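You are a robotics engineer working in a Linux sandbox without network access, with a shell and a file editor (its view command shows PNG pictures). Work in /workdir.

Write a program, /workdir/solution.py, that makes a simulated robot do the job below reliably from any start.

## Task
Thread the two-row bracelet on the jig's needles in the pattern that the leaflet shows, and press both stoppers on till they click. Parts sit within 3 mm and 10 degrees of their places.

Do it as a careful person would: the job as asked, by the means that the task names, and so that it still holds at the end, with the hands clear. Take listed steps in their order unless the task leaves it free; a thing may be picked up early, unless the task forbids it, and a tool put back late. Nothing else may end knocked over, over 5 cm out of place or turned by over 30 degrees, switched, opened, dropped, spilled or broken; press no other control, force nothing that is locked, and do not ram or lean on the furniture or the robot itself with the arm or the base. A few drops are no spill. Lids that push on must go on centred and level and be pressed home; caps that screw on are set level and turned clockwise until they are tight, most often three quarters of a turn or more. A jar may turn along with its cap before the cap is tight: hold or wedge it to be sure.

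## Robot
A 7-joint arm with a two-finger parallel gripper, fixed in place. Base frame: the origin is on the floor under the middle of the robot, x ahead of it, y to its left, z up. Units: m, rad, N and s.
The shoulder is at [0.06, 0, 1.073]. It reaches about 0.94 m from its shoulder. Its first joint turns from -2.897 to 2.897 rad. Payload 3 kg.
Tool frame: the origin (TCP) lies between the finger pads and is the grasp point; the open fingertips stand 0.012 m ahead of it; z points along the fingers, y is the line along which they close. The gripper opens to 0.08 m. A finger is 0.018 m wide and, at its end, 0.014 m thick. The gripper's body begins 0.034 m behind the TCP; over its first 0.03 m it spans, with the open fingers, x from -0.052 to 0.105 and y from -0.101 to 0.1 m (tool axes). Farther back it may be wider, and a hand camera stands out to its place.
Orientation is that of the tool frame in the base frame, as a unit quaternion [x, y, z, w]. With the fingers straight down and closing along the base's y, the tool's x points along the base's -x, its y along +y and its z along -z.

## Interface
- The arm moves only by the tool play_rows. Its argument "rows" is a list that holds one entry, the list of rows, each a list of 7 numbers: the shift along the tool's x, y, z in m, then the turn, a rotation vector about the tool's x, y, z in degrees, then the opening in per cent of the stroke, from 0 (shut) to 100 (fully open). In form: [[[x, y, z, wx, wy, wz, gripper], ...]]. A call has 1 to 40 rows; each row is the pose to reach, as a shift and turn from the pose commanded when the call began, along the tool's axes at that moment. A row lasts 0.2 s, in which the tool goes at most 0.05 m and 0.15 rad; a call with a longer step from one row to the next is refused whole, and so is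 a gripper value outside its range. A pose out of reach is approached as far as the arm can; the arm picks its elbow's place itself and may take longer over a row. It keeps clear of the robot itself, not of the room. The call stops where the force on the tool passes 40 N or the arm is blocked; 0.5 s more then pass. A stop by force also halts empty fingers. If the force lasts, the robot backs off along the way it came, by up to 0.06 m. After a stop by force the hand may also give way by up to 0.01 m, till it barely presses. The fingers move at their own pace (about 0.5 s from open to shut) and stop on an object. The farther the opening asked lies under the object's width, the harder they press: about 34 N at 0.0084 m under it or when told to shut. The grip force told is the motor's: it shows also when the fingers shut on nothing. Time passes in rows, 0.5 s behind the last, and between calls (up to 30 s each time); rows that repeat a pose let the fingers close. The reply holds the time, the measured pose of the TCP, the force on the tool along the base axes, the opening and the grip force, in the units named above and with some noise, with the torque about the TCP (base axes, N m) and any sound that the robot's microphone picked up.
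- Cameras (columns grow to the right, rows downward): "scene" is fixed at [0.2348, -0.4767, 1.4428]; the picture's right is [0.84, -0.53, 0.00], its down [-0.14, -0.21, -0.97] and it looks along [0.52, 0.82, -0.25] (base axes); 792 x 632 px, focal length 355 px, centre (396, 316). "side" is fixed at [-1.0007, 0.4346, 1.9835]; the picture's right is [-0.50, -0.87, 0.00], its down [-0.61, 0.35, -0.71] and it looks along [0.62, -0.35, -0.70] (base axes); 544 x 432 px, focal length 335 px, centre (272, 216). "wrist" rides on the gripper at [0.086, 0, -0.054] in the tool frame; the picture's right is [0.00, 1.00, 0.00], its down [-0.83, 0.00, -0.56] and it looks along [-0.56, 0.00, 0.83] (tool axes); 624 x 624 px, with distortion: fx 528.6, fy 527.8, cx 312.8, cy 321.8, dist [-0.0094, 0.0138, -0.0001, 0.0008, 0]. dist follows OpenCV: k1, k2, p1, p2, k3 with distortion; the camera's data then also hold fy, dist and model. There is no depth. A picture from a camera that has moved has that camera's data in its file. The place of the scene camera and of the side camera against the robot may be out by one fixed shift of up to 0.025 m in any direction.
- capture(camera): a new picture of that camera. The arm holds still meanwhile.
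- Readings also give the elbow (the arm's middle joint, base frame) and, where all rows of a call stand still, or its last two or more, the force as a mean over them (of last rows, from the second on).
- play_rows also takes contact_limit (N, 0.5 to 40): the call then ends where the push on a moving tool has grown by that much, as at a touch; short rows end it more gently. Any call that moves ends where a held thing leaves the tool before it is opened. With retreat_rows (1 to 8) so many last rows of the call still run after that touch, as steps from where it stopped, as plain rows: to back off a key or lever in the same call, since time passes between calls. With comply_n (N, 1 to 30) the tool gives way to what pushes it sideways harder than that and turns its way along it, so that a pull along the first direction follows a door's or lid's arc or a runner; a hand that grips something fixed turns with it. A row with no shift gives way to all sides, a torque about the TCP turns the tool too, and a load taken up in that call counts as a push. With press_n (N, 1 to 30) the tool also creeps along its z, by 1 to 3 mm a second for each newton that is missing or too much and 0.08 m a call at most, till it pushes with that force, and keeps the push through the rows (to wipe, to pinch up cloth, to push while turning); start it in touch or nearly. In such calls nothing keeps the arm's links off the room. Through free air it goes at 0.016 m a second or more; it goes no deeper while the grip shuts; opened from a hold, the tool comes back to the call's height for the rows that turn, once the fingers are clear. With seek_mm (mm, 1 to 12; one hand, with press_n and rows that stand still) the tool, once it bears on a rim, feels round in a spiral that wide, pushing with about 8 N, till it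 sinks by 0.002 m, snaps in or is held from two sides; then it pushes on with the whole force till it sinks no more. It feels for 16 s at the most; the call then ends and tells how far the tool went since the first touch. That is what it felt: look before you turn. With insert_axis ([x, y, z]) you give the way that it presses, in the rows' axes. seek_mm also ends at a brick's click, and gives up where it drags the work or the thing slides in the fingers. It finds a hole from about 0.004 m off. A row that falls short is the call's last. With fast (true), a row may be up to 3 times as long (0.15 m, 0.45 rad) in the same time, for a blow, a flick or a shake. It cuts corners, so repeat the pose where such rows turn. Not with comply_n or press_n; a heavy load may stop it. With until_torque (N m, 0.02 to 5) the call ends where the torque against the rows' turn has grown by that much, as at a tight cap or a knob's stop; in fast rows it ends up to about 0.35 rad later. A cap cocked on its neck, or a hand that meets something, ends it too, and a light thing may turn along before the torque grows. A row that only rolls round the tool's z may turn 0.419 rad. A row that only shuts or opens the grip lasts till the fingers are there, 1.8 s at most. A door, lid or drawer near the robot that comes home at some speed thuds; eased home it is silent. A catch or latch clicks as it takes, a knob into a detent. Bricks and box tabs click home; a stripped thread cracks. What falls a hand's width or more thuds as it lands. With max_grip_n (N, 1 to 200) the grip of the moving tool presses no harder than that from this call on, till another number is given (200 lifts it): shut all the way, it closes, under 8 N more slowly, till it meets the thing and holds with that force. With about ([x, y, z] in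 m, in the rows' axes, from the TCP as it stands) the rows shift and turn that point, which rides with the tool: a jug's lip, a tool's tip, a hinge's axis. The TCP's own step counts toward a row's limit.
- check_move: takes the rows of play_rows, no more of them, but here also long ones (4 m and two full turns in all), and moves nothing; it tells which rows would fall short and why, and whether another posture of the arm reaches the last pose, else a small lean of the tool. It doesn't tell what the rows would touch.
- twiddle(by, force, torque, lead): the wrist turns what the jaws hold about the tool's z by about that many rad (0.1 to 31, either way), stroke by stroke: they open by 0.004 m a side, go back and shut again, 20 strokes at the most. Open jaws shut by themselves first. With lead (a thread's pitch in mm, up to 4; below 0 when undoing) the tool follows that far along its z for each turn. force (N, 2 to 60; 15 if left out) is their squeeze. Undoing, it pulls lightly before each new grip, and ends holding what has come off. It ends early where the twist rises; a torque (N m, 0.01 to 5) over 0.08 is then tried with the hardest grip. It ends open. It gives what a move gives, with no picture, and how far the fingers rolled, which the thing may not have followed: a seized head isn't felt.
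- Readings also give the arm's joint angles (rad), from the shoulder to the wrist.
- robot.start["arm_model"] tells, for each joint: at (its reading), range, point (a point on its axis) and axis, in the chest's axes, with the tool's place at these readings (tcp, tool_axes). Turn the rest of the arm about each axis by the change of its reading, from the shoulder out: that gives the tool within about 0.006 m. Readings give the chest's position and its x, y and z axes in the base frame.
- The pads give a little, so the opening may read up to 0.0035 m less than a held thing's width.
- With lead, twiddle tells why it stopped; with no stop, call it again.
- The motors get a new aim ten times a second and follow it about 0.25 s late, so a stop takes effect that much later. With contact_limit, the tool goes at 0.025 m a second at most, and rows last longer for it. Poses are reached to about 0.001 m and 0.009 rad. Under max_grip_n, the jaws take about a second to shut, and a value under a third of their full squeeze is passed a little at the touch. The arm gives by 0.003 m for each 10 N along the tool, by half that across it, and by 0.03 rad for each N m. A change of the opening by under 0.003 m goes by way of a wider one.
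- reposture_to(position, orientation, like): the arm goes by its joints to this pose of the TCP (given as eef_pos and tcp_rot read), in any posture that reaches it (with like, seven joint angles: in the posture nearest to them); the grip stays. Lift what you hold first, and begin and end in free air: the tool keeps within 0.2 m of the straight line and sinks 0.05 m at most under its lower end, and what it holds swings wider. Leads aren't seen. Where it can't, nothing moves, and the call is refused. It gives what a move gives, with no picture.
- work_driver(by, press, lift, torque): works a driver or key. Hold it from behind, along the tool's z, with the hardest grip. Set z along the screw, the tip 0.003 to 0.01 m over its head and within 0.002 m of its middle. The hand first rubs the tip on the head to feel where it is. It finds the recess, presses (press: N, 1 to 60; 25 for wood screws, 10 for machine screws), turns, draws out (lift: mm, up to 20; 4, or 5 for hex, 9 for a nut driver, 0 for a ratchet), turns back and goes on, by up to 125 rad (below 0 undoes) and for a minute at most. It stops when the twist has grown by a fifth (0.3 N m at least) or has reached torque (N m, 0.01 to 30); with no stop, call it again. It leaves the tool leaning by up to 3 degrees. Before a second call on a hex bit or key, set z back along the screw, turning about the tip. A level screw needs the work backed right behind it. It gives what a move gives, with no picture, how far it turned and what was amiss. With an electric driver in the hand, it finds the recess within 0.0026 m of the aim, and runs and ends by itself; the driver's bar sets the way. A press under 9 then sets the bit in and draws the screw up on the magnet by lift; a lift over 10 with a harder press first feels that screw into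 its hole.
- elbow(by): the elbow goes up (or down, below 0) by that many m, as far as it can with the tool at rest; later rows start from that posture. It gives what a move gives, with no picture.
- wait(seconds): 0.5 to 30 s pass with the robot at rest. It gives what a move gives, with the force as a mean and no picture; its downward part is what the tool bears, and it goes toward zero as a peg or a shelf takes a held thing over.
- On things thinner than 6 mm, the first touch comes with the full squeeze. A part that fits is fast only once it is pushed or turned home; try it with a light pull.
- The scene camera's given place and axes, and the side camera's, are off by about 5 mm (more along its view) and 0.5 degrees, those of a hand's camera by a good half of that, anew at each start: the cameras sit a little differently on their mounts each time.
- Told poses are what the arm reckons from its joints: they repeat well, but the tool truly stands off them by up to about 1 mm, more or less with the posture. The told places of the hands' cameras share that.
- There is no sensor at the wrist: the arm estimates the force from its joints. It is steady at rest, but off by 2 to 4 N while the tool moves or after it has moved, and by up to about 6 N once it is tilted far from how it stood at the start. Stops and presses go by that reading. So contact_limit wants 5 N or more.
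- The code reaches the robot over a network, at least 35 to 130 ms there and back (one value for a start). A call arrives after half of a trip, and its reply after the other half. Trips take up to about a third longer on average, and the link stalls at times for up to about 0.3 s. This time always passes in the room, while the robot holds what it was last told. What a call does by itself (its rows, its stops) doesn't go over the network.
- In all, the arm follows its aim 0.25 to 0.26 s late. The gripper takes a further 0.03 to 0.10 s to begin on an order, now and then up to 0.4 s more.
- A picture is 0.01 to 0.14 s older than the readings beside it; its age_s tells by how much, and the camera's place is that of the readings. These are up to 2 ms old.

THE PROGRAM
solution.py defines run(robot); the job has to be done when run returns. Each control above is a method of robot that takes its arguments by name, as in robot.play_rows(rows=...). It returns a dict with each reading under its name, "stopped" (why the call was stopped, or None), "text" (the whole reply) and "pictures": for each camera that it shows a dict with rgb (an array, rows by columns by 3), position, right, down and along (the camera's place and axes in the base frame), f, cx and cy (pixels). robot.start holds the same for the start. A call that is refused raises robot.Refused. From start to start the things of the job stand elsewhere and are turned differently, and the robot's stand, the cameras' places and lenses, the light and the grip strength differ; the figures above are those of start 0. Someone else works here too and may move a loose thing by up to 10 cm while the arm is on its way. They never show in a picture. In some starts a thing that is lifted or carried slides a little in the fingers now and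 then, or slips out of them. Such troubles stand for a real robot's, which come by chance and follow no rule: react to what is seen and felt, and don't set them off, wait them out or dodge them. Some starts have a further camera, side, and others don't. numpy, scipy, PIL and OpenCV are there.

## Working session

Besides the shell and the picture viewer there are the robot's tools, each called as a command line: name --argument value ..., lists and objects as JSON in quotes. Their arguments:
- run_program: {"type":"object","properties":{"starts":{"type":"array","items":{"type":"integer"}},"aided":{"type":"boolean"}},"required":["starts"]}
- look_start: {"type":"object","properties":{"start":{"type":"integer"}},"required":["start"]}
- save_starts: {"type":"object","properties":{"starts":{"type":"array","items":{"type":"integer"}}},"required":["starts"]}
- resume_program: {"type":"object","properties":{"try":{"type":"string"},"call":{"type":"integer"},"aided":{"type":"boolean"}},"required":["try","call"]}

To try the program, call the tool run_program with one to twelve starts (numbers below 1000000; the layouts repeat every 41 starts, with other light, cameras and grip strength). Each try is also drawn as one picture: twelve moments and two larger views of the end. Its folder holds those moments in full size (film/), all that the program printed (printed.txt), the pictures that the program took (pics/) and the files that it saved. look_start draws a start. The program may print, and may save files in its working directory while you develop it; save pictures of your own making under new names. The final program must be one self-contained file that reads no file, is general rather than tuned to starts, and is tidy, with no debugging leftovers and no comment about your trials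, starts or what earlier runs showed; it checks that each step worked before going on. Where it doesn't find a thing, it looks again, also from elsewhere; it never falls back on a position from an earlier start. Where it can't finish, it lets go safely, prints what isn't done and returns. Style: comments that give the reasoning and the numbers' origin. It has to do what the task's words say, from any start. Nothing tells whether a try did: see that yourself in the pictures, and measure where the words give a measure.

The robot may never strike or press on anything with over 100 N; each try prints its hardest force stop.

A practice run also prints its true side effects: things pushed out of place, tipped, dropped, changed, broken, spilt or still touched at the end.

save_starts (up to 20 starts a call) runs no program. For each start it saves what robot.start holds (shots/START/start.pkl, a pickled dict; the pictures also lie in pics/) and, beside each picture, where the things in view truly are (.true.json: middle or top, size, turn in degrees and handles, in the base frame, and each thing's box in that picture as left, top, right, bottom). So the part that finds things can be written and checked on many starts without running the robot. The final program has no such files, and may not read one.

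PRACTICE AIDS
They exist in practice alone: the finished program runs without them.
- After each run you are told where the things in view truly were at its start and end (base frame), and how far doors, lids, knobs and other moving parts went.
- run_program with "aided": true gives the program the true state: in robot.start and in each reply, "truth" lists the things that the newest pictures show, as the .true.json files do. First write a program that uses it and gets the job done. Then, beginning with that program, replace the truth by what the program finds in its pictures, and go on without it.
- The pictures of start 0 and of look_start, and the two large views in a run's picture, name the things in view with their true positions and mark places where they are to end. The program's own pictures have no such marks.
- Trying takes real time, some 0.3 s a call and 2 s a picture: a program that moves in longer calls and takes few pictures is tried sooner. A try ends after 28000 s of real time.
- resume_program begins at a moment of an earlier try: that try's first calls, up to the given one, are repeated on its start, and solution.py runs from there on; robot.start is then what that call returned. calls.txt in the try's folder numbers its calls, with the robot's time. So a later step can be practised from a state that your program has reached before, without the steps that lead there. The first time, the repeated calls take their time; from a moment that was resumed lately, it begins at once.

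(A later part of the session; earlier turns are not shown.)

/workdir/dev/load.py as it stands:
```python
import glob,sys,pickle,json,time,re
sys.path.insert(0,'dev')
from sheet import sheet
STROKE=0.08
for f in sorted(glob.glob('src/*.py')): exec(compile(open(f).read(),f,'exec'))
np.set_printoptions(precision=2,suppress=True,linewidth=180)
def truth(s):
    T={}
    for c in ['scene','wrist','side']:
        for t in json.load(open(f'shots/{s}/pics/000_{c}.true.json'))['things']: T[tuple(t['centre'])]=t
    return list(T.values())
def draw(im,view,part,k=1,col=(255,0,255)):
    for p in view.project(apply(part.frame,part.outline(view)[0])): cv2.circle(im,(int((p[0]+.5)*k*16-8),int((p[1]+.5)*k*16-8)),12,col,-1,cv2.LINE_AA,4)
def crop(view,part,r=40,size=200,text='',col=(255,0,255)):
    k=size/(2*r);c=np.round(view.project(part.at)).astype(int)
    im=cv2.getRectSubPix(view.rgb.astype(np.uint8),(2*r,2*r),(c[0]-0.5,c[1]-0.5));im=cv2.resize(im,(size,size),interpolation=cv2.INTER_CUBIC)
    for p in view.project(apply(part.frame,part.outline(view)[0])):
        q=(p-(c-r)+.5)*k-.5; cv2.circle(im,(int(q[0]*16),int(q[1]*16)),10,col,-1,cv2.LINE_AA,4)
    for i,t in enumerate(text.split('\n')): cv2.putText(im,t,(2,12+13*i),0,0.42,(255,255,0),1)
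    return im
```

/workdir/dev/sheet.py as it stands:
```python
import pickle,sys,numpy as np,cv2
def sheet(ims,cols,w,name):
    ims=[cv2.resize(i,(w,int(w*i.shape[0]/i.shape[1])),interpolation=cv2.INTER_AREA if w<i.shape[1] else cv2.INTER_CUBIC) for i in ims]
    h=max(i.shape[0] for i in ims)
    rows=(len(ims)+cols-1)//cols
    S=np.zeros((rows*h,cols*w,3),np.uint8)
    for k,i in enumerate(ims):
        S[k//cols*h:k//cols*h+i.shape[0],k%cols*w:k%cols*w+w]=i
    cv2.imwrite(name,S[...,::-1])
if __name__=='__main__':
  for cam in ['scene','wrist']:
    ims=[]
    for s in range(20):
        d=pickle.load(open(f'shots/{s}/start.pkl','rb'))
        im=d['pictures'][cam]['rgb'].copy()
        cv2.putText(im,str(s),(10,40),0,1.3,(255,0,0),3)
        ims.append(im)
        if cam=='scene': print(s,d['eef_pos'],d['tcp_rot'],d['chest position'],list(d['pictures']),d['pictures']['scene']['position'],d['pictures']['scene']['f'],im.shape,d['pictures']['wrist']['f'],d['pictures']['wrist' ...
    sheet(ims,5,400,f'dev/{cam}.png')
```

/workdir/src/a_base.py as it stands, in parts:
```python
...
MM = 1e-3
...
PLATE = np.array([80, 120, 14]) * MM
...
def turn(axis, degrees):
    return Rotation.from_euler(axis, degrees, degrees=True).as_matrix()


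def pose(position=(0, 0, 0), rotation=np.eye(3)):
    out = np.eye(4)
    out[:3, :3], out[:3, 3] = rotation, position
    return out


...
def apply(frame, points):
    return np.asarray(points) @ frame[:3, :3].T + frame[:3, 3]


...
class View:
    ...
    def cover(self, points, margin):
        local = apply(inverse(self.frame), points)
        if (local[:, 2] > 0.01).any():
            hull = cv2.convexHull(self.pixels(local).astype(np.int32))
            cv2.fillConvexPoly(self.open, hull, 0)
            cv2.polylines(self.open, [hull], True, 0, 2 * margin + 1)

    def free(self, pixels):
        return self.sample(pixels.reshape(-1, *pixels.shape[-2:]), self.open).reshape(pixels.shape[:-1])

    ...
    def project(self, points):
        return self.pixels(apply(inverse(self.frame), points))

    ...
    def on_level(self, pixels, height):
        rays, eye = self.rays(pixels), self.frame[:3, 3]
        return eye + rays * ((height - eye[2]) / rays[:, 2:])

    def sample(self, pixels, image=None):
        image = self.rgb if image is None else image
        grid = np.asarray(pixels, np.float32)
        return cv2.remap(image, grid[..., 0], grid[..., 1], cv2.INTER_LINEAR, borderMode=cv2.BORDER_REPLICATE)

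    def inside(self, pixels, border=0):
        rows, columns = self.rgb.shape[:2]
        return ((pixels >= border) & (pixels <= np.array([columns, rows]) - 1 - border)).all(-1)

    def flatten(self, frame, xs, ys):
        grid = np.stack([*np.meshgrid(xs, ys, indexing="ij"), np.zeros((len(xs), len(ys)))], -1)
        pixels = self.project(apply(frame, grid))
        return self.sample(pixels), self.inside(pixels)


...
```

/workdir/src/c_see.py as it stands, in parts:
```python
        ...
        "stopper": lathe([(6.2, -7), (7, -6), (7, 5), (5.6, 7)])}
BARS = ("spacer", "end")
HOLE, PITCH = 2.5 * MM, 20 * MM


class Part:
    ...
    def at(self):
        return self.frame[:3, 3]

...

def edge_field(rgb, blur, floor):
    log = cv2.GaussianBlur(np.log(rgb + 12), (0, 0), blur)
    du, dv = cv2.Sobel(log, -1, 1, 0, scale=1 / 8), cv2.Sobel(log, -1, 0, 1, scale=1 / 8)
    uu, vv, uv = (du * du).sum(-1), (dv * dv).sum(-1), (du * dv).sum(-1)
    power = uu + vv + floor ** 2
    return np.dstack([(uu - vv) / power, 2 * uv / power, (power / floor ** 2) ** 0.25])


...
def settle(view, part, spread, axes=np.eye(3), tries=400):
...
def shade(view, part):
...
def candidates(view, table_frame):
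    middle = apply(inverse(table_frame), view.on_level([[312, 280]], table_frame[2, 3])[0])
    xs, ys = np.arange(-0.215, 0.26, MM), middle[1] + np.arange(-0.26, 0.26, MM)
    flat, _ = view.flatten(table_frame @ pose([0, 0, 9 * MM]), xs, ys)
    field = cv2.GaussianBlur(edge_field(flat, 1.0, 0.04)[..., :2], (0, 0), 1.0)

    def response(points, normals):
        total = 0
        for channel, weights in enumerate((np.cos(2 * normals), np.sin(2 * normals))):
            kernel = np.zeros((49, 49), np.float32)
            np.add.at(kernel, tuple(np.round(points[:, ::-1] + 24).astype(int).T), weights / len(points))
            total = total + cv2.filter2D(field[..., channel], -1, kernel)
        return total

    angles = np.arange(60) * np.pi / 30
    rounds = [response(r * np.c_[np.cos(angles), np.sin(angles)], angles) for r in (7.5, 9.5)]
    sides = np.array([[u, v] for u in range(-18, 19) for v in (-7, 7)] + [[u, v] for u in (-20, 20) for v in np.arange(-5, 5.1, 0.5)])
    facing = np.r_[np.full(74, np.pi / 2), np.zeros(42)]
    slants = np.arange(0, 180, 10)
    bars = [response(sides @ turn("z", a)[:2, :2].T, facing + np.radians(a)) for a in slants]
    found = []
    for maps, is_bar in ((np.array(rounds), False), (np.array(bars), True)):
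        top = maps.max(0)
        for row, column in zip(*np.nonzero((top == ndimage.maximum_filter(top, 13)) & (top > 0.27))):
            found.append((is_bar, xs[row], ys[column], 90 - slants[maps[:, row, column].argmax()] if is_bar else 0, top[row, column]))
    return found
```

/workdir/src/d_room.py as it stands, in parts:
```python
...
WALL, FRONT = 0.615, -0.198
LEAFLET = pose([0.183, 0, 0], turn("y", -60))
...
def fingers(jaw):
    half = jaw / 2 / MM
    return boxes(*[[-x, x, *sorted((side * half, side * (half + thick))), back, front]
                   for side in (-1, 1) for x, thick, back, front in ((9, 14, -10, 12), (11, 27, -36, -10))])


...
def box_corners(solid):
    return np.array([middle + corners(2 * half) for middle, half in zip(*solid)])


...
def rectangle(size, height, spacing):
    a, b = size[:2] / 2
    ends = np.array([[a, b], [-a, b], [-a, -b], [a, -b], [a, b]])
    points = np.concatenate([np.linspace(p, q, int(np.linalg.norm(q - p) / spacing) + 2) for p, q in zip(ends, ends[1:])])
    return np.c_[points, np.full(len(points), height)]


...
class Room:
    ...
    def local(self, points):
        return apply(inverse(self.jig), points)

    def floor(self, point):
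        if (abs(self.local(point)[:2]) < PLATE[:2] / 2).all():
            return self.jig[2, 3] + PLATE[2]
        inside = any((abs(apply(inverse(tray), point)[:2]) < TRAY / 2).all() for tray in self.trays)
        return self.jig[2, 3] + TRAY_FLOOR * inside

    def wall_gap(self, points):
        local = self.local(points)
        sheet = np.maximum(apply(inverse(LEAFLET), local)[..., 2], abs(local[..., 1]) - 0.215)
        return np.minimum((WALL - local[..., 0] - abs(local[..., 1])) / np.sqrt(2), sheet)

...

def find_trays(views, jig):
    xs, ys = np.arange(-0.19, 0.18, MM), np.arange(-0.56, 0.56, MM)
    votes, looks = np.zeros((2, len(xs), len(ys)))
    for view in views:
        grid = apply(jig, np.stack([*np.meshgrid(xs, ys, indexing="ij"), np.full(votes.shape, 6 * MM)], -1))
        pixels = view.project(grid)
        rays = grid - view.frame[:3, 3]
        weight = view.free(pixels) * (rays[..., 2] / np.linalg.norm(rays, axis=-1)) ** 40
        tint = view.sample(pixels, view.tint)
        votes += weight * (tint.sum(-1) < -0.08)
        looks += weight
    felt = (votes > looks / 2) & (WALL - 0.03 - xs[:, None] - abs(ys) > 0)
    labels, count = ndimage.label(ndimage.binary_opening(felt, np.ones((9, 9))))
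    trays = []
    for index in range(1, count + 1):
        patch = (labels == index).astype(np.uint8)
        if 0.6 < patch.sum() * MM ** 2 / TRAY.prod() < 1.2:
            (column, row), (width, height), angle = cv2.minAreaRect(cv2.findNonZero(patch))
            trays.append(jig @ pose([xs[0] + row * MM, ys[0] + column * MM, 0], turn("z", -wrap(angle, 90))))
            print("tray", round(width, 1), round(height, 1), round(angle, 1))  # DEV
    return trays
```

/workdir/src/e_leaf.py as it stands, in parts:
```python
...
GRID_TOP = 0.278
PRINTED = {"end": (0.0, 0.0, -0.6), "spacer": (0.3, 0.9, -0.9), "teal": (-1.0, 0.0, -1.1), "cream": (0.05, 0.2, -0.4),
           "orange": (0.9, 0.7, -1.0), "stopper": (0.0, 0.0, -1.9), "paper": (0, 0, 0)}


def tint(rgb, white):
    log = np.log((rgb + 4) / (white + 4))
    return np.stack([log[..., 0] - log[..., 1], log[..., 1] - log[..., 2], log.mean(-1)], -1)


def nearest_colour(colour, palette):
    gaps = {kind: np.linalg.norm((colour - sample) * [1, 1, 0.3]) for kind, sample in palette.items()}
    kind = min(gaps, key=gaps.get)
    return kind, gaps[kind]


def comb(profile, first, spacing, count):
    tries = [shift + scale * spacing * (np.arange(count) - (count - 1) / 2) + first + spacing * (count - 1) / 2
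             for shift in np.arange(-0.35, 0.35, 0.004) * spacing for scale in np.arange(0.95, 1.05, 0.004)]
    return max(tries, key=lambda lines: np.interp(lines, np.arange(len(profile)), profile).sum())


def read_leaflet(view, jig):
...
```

```bash
cd /workdir && cat > dev/t.py <<'E'
exec(open('dev/load.py').read())
ims=[]
for run in ['runs/007_start0','runs/009_start11','runs/009_start13','runs/009_start16']:
    L=pickle.load(open(run+'/log.pkl','rb'))
    jig=L[0][1]['jig']; fix=L[-1][1]['fix']
    view={t:View(r['pictures']['wrist'],fix) for t,r in L}['leaf']
    step, top, left = 0.5 * MM, GRID_TOP + 0.04, 0.25
    flat, _ = view.flatten(jig @ LEAFLET, np.arange(top, -0.02, -step), np.arange(left, -left, -step))
    grey = np.log(flat.mean(-1) + 4)
    ink = cv2.morphologyEx(grey, cv2.MORPH_BLACKHAT, np.ones((9, 9)))
    columns = comb(np.median(ink, 0), (left - 3 * PANEL[0]) / step, PANEL[0] / step, 7)
    rows = comb(np.median(ink, 1), (top - GRID_TOP) / step, PANEL[1] / step, 4)
    print(columns,rows)
    im=flat.astype(np.uint8).copy()
    for panel in range(1, 14):
        row, column = rows[panel // 6], columns[panel % 6:][:2].mean()
        for down, aside in ((40, -7.2), (41.5, 6.8),(35,26)):
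            c=np.array([column + aside * MM / step,row + down * MM / step]).astype(int); cv2.rectangle(im,c-5,c+5,(255,0,255),1)
    ims.append(im)
sheet(ims,2,900,'dev/a.png')
E
time python dev/t.py
```

```text
[ 99.67 233.2  366.74 500.27 633.8  767.33 900.86] [ 81.22 260.72 440.22 619.72]
[ 99.67 233.2  366.74 500.27 633.8  767.33 900.86] [ 82.26 262.45 442.65 622.85]
[100.21 233.2  366.2  499.2  632.19 765.19 898.19] [ 82.26 261.06 439.87 618.68]
[ 93.25 227.32 361.38 495.45 629.52 763.59 897.65] [ 86.08 266.97 447.86 628.75]
real	0m1.029s
user	0m1.059s
sys	0m0.189s
```

View /workdir/dev/a.png

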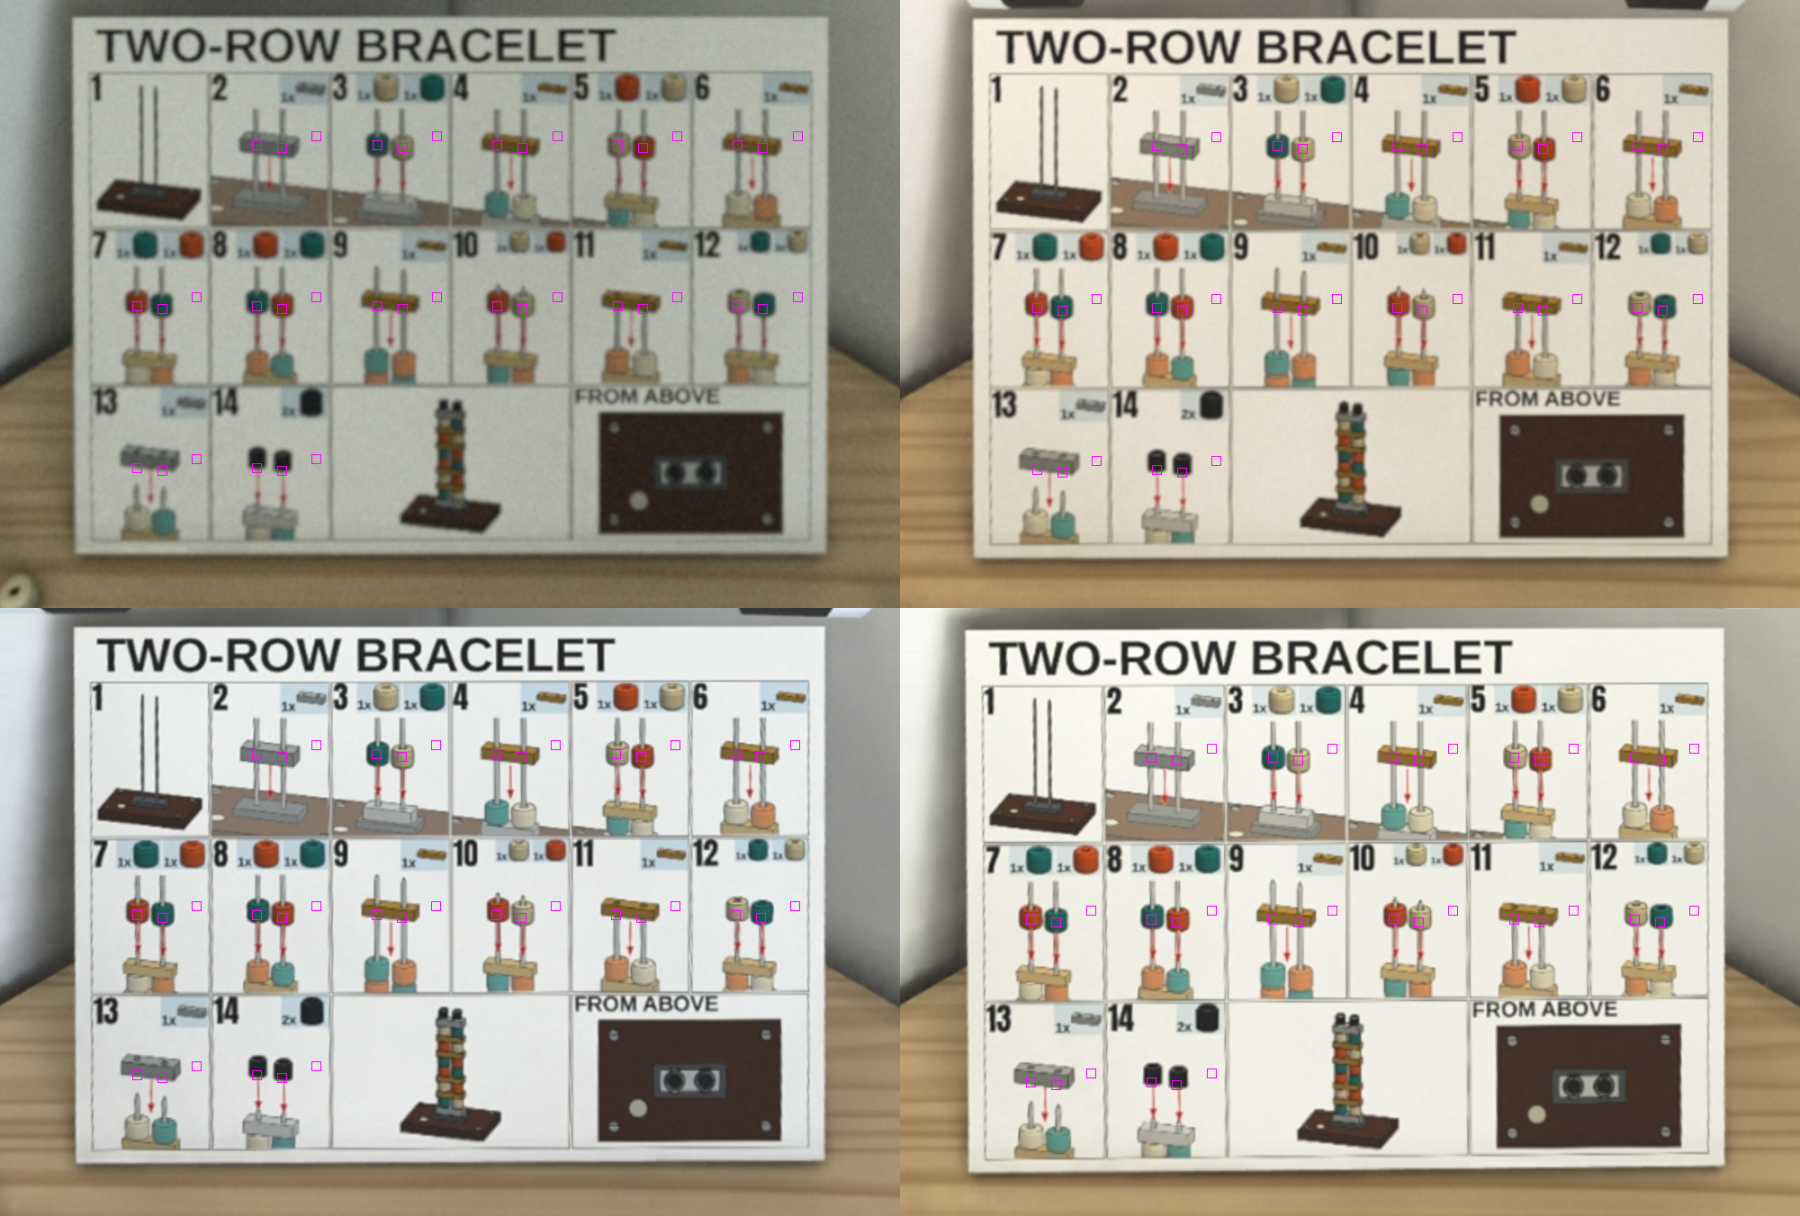

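```bash
cd /workdir && python - <<'E'
s=open('src/e_leaf.py').read()
s=s.replace("PANEL[1] / step, 4)","PANEL[1] / step, 3)")
s=s.replace('''PRINTED = {"end": (0.0, 0.0, -0.6), "spacer": (0.3, 0.9, -0.9), "teal": (-1.0, 0.0, -1.1), "cream": (0.05, 0.2, -0.4),
           "orange": (0.9, 0.7, -1.0), "stopper": (0.0, 0.0, -1.9), "paper": (0, 0, 0)}''','''PRINTED = {"end": (0, 0, -0.7), "spacer": (0.23, 0.63, -1.0), "stopper": (0, 0, -1.7), "paper": (0, 0, 0),
           "teal": (-0.87, 0, -1.25), "cream": (0.07, 0.2, -0.5), "orange": (0.8, 0.53, -1.15)}''')
a=s.index('def tint'); b=s.index('def comb')
colour=s[a:b]; s=s[:a]+s[b:]
open('src/e_leaf.py','w').write(s)
c=open('src/c_see.py').read()
c=c.replace('def edge_field',colour+'def edge_field')
c=c.replace('(top > 0.27)','(top > 0.45)')
c=c.replace('''BARS = ("spacer", "end")''','''BARS = ("spacer", "end")
COLOURS = {"end": (-0.05, -0.11, 0.0), "spacer": (0.22, 0.85, -0.35), "stopper": (-0.06, -0.15, -1.35),
           "cream": (0.02, 0.08, 0.15), "orange": (0.75, 0.71, -0.58), "teal": (-1.09, -0.11, -0.65),
           "blue": (-0.5, -1.0, -0.9), "pink": (0.6, -0.5, -0.3)}''')
open('src/c_see.py','w').write(c)
r=open('src/d_room.py').read()
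r=r.replace('''        tint = view.sample(pixels, view.tint)
        votes += weight * (tint.sum(-1) < -0.08)''','''        votes += weight * (tint(view.sample(pixels), white)[..., :2].sum(-1) < -0.08)''').replace('def find_trays(views, jig)','def find_trays(views, jig, white)')
open('src/d_room.py','w').write(r)
E
cat > src/f_find.py <<'E'


def see_parts(view, room):
    parts = []
    for is_bar, x, y, yaw, _ in candidates(view, room.jig):
        spot = apply(room.jig, [x, y, 9 * MM])
        pixel = view.project(spot)
        if not view.free(pixel[None])[0] or room.wall_gap(spot) < 5 * MM or x < FRONT:
            continue
        palette = {kind: sample for kind, sample in COLOURS.items() if (kind in BARS) == is_bar}
        part = Part("end" if is_bar else "cream", pose(spot, room.jig[:3, :3] @ turn("z", yaw)))
        part = Part(nearest_colour(tint(shade(view, part), room.white), palette)[0], part.frame)
        part.at[:] = view.on_level([pixel], room.floor(spot) + part.size[2] / 2)[0]
        settle(view, part, [1.5 * MM, 1.5 * MM, 0, 0, 0, 0.08 * is_bar], tries=200)
        part.colour = tint(shade(view, part), room.white)  # DEV
        kind, gap = nearest_colour(part.colour, palette)
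        part.gap = gap  # DEV
        parts.append(part)
    return parts
E
cat > dev/t.py <<'E'
exec(open('dev/load.py').read())
TRUE=[('end','end'),('teal','cream'),('spacer',)*2,('cream','orange'),('spacer',)*2,('orange','teal'),('teal','orange'),('spacer',)*2,('orange','cream'),('spacer',)*2,('cream','teal'),('end',)*2,('stopper',)*2]
C={};out=[]
for run in sorted(glob.glob('runs/00[79]_start*')):
    L=pickle.load(open(run+'/log.pkl','rb')); s=int(run.split('start')[1])
    if 'jig' not in L[0][1]: continue
    jig=L[0][1]['jig']; fix=L[-1][1]['fix']
    V={t:View(r['pictures']['wrist'],fix) for t,r in L}
    for t,r in L:
        T=pose(r['eef_pos'],Rotation.from_quat(r['tcp_rot']).as_matrix())
        for b in box_corners(fingers(0.08)): V[t].cover(apply(T,b),8)
    DEBUG=[]
    st=read_leaflet(V['leaf'],jig); print(s,'   ',st==TRUE)
    for p,k in zip(DEBUG,TRUE):
        for a,b in zip(p,k): C.setdefault(b,[]).append(a)
    ring=apply(jig,rectangle(PLATE+0.04,0,0.004))
    cols=np.concatenate([v.sample(v.project(ring)[None])[0][v.inside(v.project(ring))] for t,v in V.items() if t.startswith('cal')])
    room=Room(jig); room.white=np.median(cols,0)
    S=[v for t,v in V.items() if t.startswith('sur')]
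    room.trays=find_trays(S,jig,room.white)
    for v in S:
        for p in see_parts(v,room):
            out.append((s,p.kind,p.support,p.bore,p.gap,p.colour,room.local(p.at),crop(v,p,36,100,f'{p.kind[:4]} {p.gap:.2f}\n{p.support:.2f} {p.bore:.2f}')))
for k,a in C.items(): print(k,*np.percentile(a,[0,50,100],axis=0))
pickle.dump(out,open('dev/det.pkl','wb')); print(len(out))
E
time python dev/t.py
```

```text
0     False
tray 253.2 176.5 5.1
tray 252.3 181.9 0.5
2     True
tray 173.0 255.6 89.6
tray 253.4 173.4 0.4
5     True
tray 175.0 253.0 90.0
tray 253.3 175.3 0.4
9     True
tray 173.0 253.0 90.0
tray 255.0 173.0 0.0
11     True
tray 253.4 173.8 3.5
tray 254.1 172.6 0.3
13     True
tray 174.5 253.3 81.9
tray 174.0 252.0 90.0
15     True
tray 252.0 175.0 0.0
tray 172.4 253.9 89.2
16     True
tray 173.2 253.3 87.6
tray 253.0 172.0 0.0
19     True
tray 173.0 252.0 90.0
tray 172.0 253.0 90.0
23     True
tray 254.0 173.4 2.6
tray 174.0 252.0 90.0
3     True
tray 173.0 253.0 90.0
tray 172.0 252.0 90.0
4     True
tray 173.0 252.0 90.0
tray 173.0 253.0 90.0
7     True
tray 175.0 252.0 90.0
tray 173.0 252.0 90.0
end [-0.04 -0.03 -0.73] [-0.02 -0.   -0.68] [ 0.01  0.02 -0.01]
teal [-0.93 -0.02 -1.34] [-0.89  0.01 -1.24] [-0.34  0.04 -0.91]
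cream [ 0.05  0.13 -0.58] [ 0.07  0.2  -0.51] [ 0.1   0.25 -0.46]
spacer [ 0.11  0.18 -1.04] [ 0.23  0.64 -1.  ] [ 0.26  0.69 -0.61]
orange [ 0.48  0.15 -1.2 ] [ 0.81  0.54 -1.14] [ 0.84  0.61 -0.79]
stopper [-0.03 -0.09 -1.75] [-0.01 -0.05 -1.69] [ 0.01  0.01 -0.01]
1355
real	0m50.524s
user	0m50.189s
sys	0m0.808s
```

```bash
cd /workdir && cat > dev/t2.py <<'E'
exec(open('dev/load.py').read())
import matplotlib; matplotlib.use('Agg'); import matplotlib.pyplot as plt
E
cat > dev/t2.py <<'E'
exec(open('dev/load.py').read())
for run in ['runs/007_start0','runs/009_start11']:
    L=pickle.load(open(run+'/log.pkl','rb'))
    jig=L[0][1]['jig']; fix=L[-1][1]['fix']
    view={t:View(r['pictures']['wrist'],fix) for t,r in L}['leaf']
    step, top, left = 0.5 * MM, GRID_TOP + 0.04, 0.25
    flat, _ = view.flatten(jig @ LEAFLET, np.arange(top, -0.02, -step), np.arange(left, -left, -step))
    grey = np.log(flat.mean(-1) + 4)
    ink = cv2.morphologyEx(grey, cv2.MORPH_BLACKHAT, np.ones((9, 9)))
    for p in (np.median(ink,1),np.percentile(ink[:,110:890],20,axis=1)):
        print([(i,round(float(p[i]),3)) for i in np.nonzero((p==ndimage.maximum_filter(p,9))&(p>0.3*p.max()))[0].tolist()])
        print(comb(p, (top - GRID_TOP) / step, PANEL[1] / step, 3))
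out=pickle.load(open('dev/det.pkl','rb'))
good=[o for o in out if o[2]>0.5 and (o[3]>0.6 or o[1]=='stopper')]
print(len(good))
for k in COLOURS:
    a=np.array([[*o[5],o[2],o[3],o[4]] for o in good if o[1]==k]); print(k,len(a),*np.percentile(a,[0,5,50,95,100],axis=0) if len(a) else '',sep='\n   ')
rest=[o for o in out if not(o[2]>0.5 and (o[3]>0.6 or o[1]=='stopper'))]
rest.sort(key=lambda o:-(o[2]+o[3]))
sheet([o[7] for o in rest[:90]]+[o[7] for o in sorted(good,key=lambda o:o[2]+o[3]+(o[1]=='stopper')*0.85)[:54]]+[o[7] for o in sorted(good,key=lambda o:-o[4])[:36]],18,100,'dev/a.png')
E
time python dev/t2.py
```

```text
[(81, 0.095), (599, 0.069), (620, 0.175)]
[ 80.69 246.31 411.92]
[(82, 0.053), (620, 0.154)]
[ 81.39 246.31 411.23]
[(82, 0.16), (604, 0.113), (623, 0.212)]
[ 82.08 256.03 429.98]
[(82, 0.114), (604, 0.069), (623, 0.177)]
[ 82.08 256.03 429.98]
628
end
   53
   [-0.08 -0.13 -0.2   0.53  0.87  0.  ]
   [-0.07 -0.13 -0.16  0.61  0.92  0.01]
   [-0.06 -0.11  0.    0.78  0.95  0.02]
   [-0.04 -0.09  0.24  0.94  0.96  0.07]
   [-0.04 -0.08  0.31  0.96  0.97  0.09]
spacer
   111
   [ 0.14  0.82 -0.8   0.71  0.61  0.01]
   [ 0.2   0.84 -0.67  0.79  0.91  0.02]
   [ 0.23  0.88 -0.47  0.85  0.94  0.06]
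   [ 0.26  0.92 -0.15  0.9   0.96  0.13]
   [0.3  1.01 0.08 0.94 0.96 0.21]
stopper
   70
   [-0.08 -0.21 -1.72  0.5   0.    0.  ]
   [-0.07 -0.17 -1.63  0.51  0.    0.01]
   [-0.05 -0.14 -1.4   0.82  0.    0.05]
   [ 0.21  0.05 -0.97  0.98  0.    0.35]
   [ 0.22  0.74 -0.69  0.98  0.    0.59]
cream
   104
   [-0.06 -0.11 -0.6   0.51  0.88  0.01]
   [-0.01  0.06 -0.07  0.6   0.91  0.01]
   [0.02 0.08 0.14 0.88 0.95 0.03]
   [0.03 0.1  0.3  0.98 0.96 0.07]
   [0.23 0.53 0.39 0.99 0.97 0.55]
orange
   112
   [ 0.2   0.46 -0.98  0.51  0.8   0.  ]
   [ 0.49  0.64 -0.76  0.7   0.85  0.01]
   [ 0.75  0.71 -0.58  0.9   0.92  0.05]
   [ 0.78  0.8  -0.42  0.97  0.96  0.31]
   [ 0.79  0.84 -0.36  0.98  0.97  0.57]
teal
   96
   [-1.23 -0.14 -0.92  0.73  0.8   0.  ]
   [-1.21 -0.12 -0.81  0.78  0.85  0.01]
   [-1.1  -0.11 -0.64  0.87  0.92  0.05]
   [-1.02 -0.09 -0.52  0.96  0.96  0.13]
   [-0.91 -0.08 -0.45  0.97  0.97  0.18]
blue
   52
   [-0.48 -1.06 -0.98  0.89  0.8   0.04]
   [-0.46 -1.04 -0.94  0.9   0.83  0.05]
   [-0.43 -1.01 -0.76  0.93  0.89  0.09]
   [-0.39 -0.97 -0.63  0.95  0.94  0.13]
   [-0.39 -0.96 -0.57  0.96  0.97  0.14]
pink
   30
   [ 0.58 -0.41 -0.3   0.89  0.89  0.09]
   [ 0.59 -0.41 -0.27  0.94  0.9   0.11]
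   [ 0.61 -0.39 -0.1   0.97  0.94  0.13]
   [ 0.63 -0.37  0.08  0.98  0.96  0.15]
   [ 0.63 -0.37  0.11  0.99  0.96  0.17]
real	0m0.764s
user	0m0.800s
sys	0m0.164s
```

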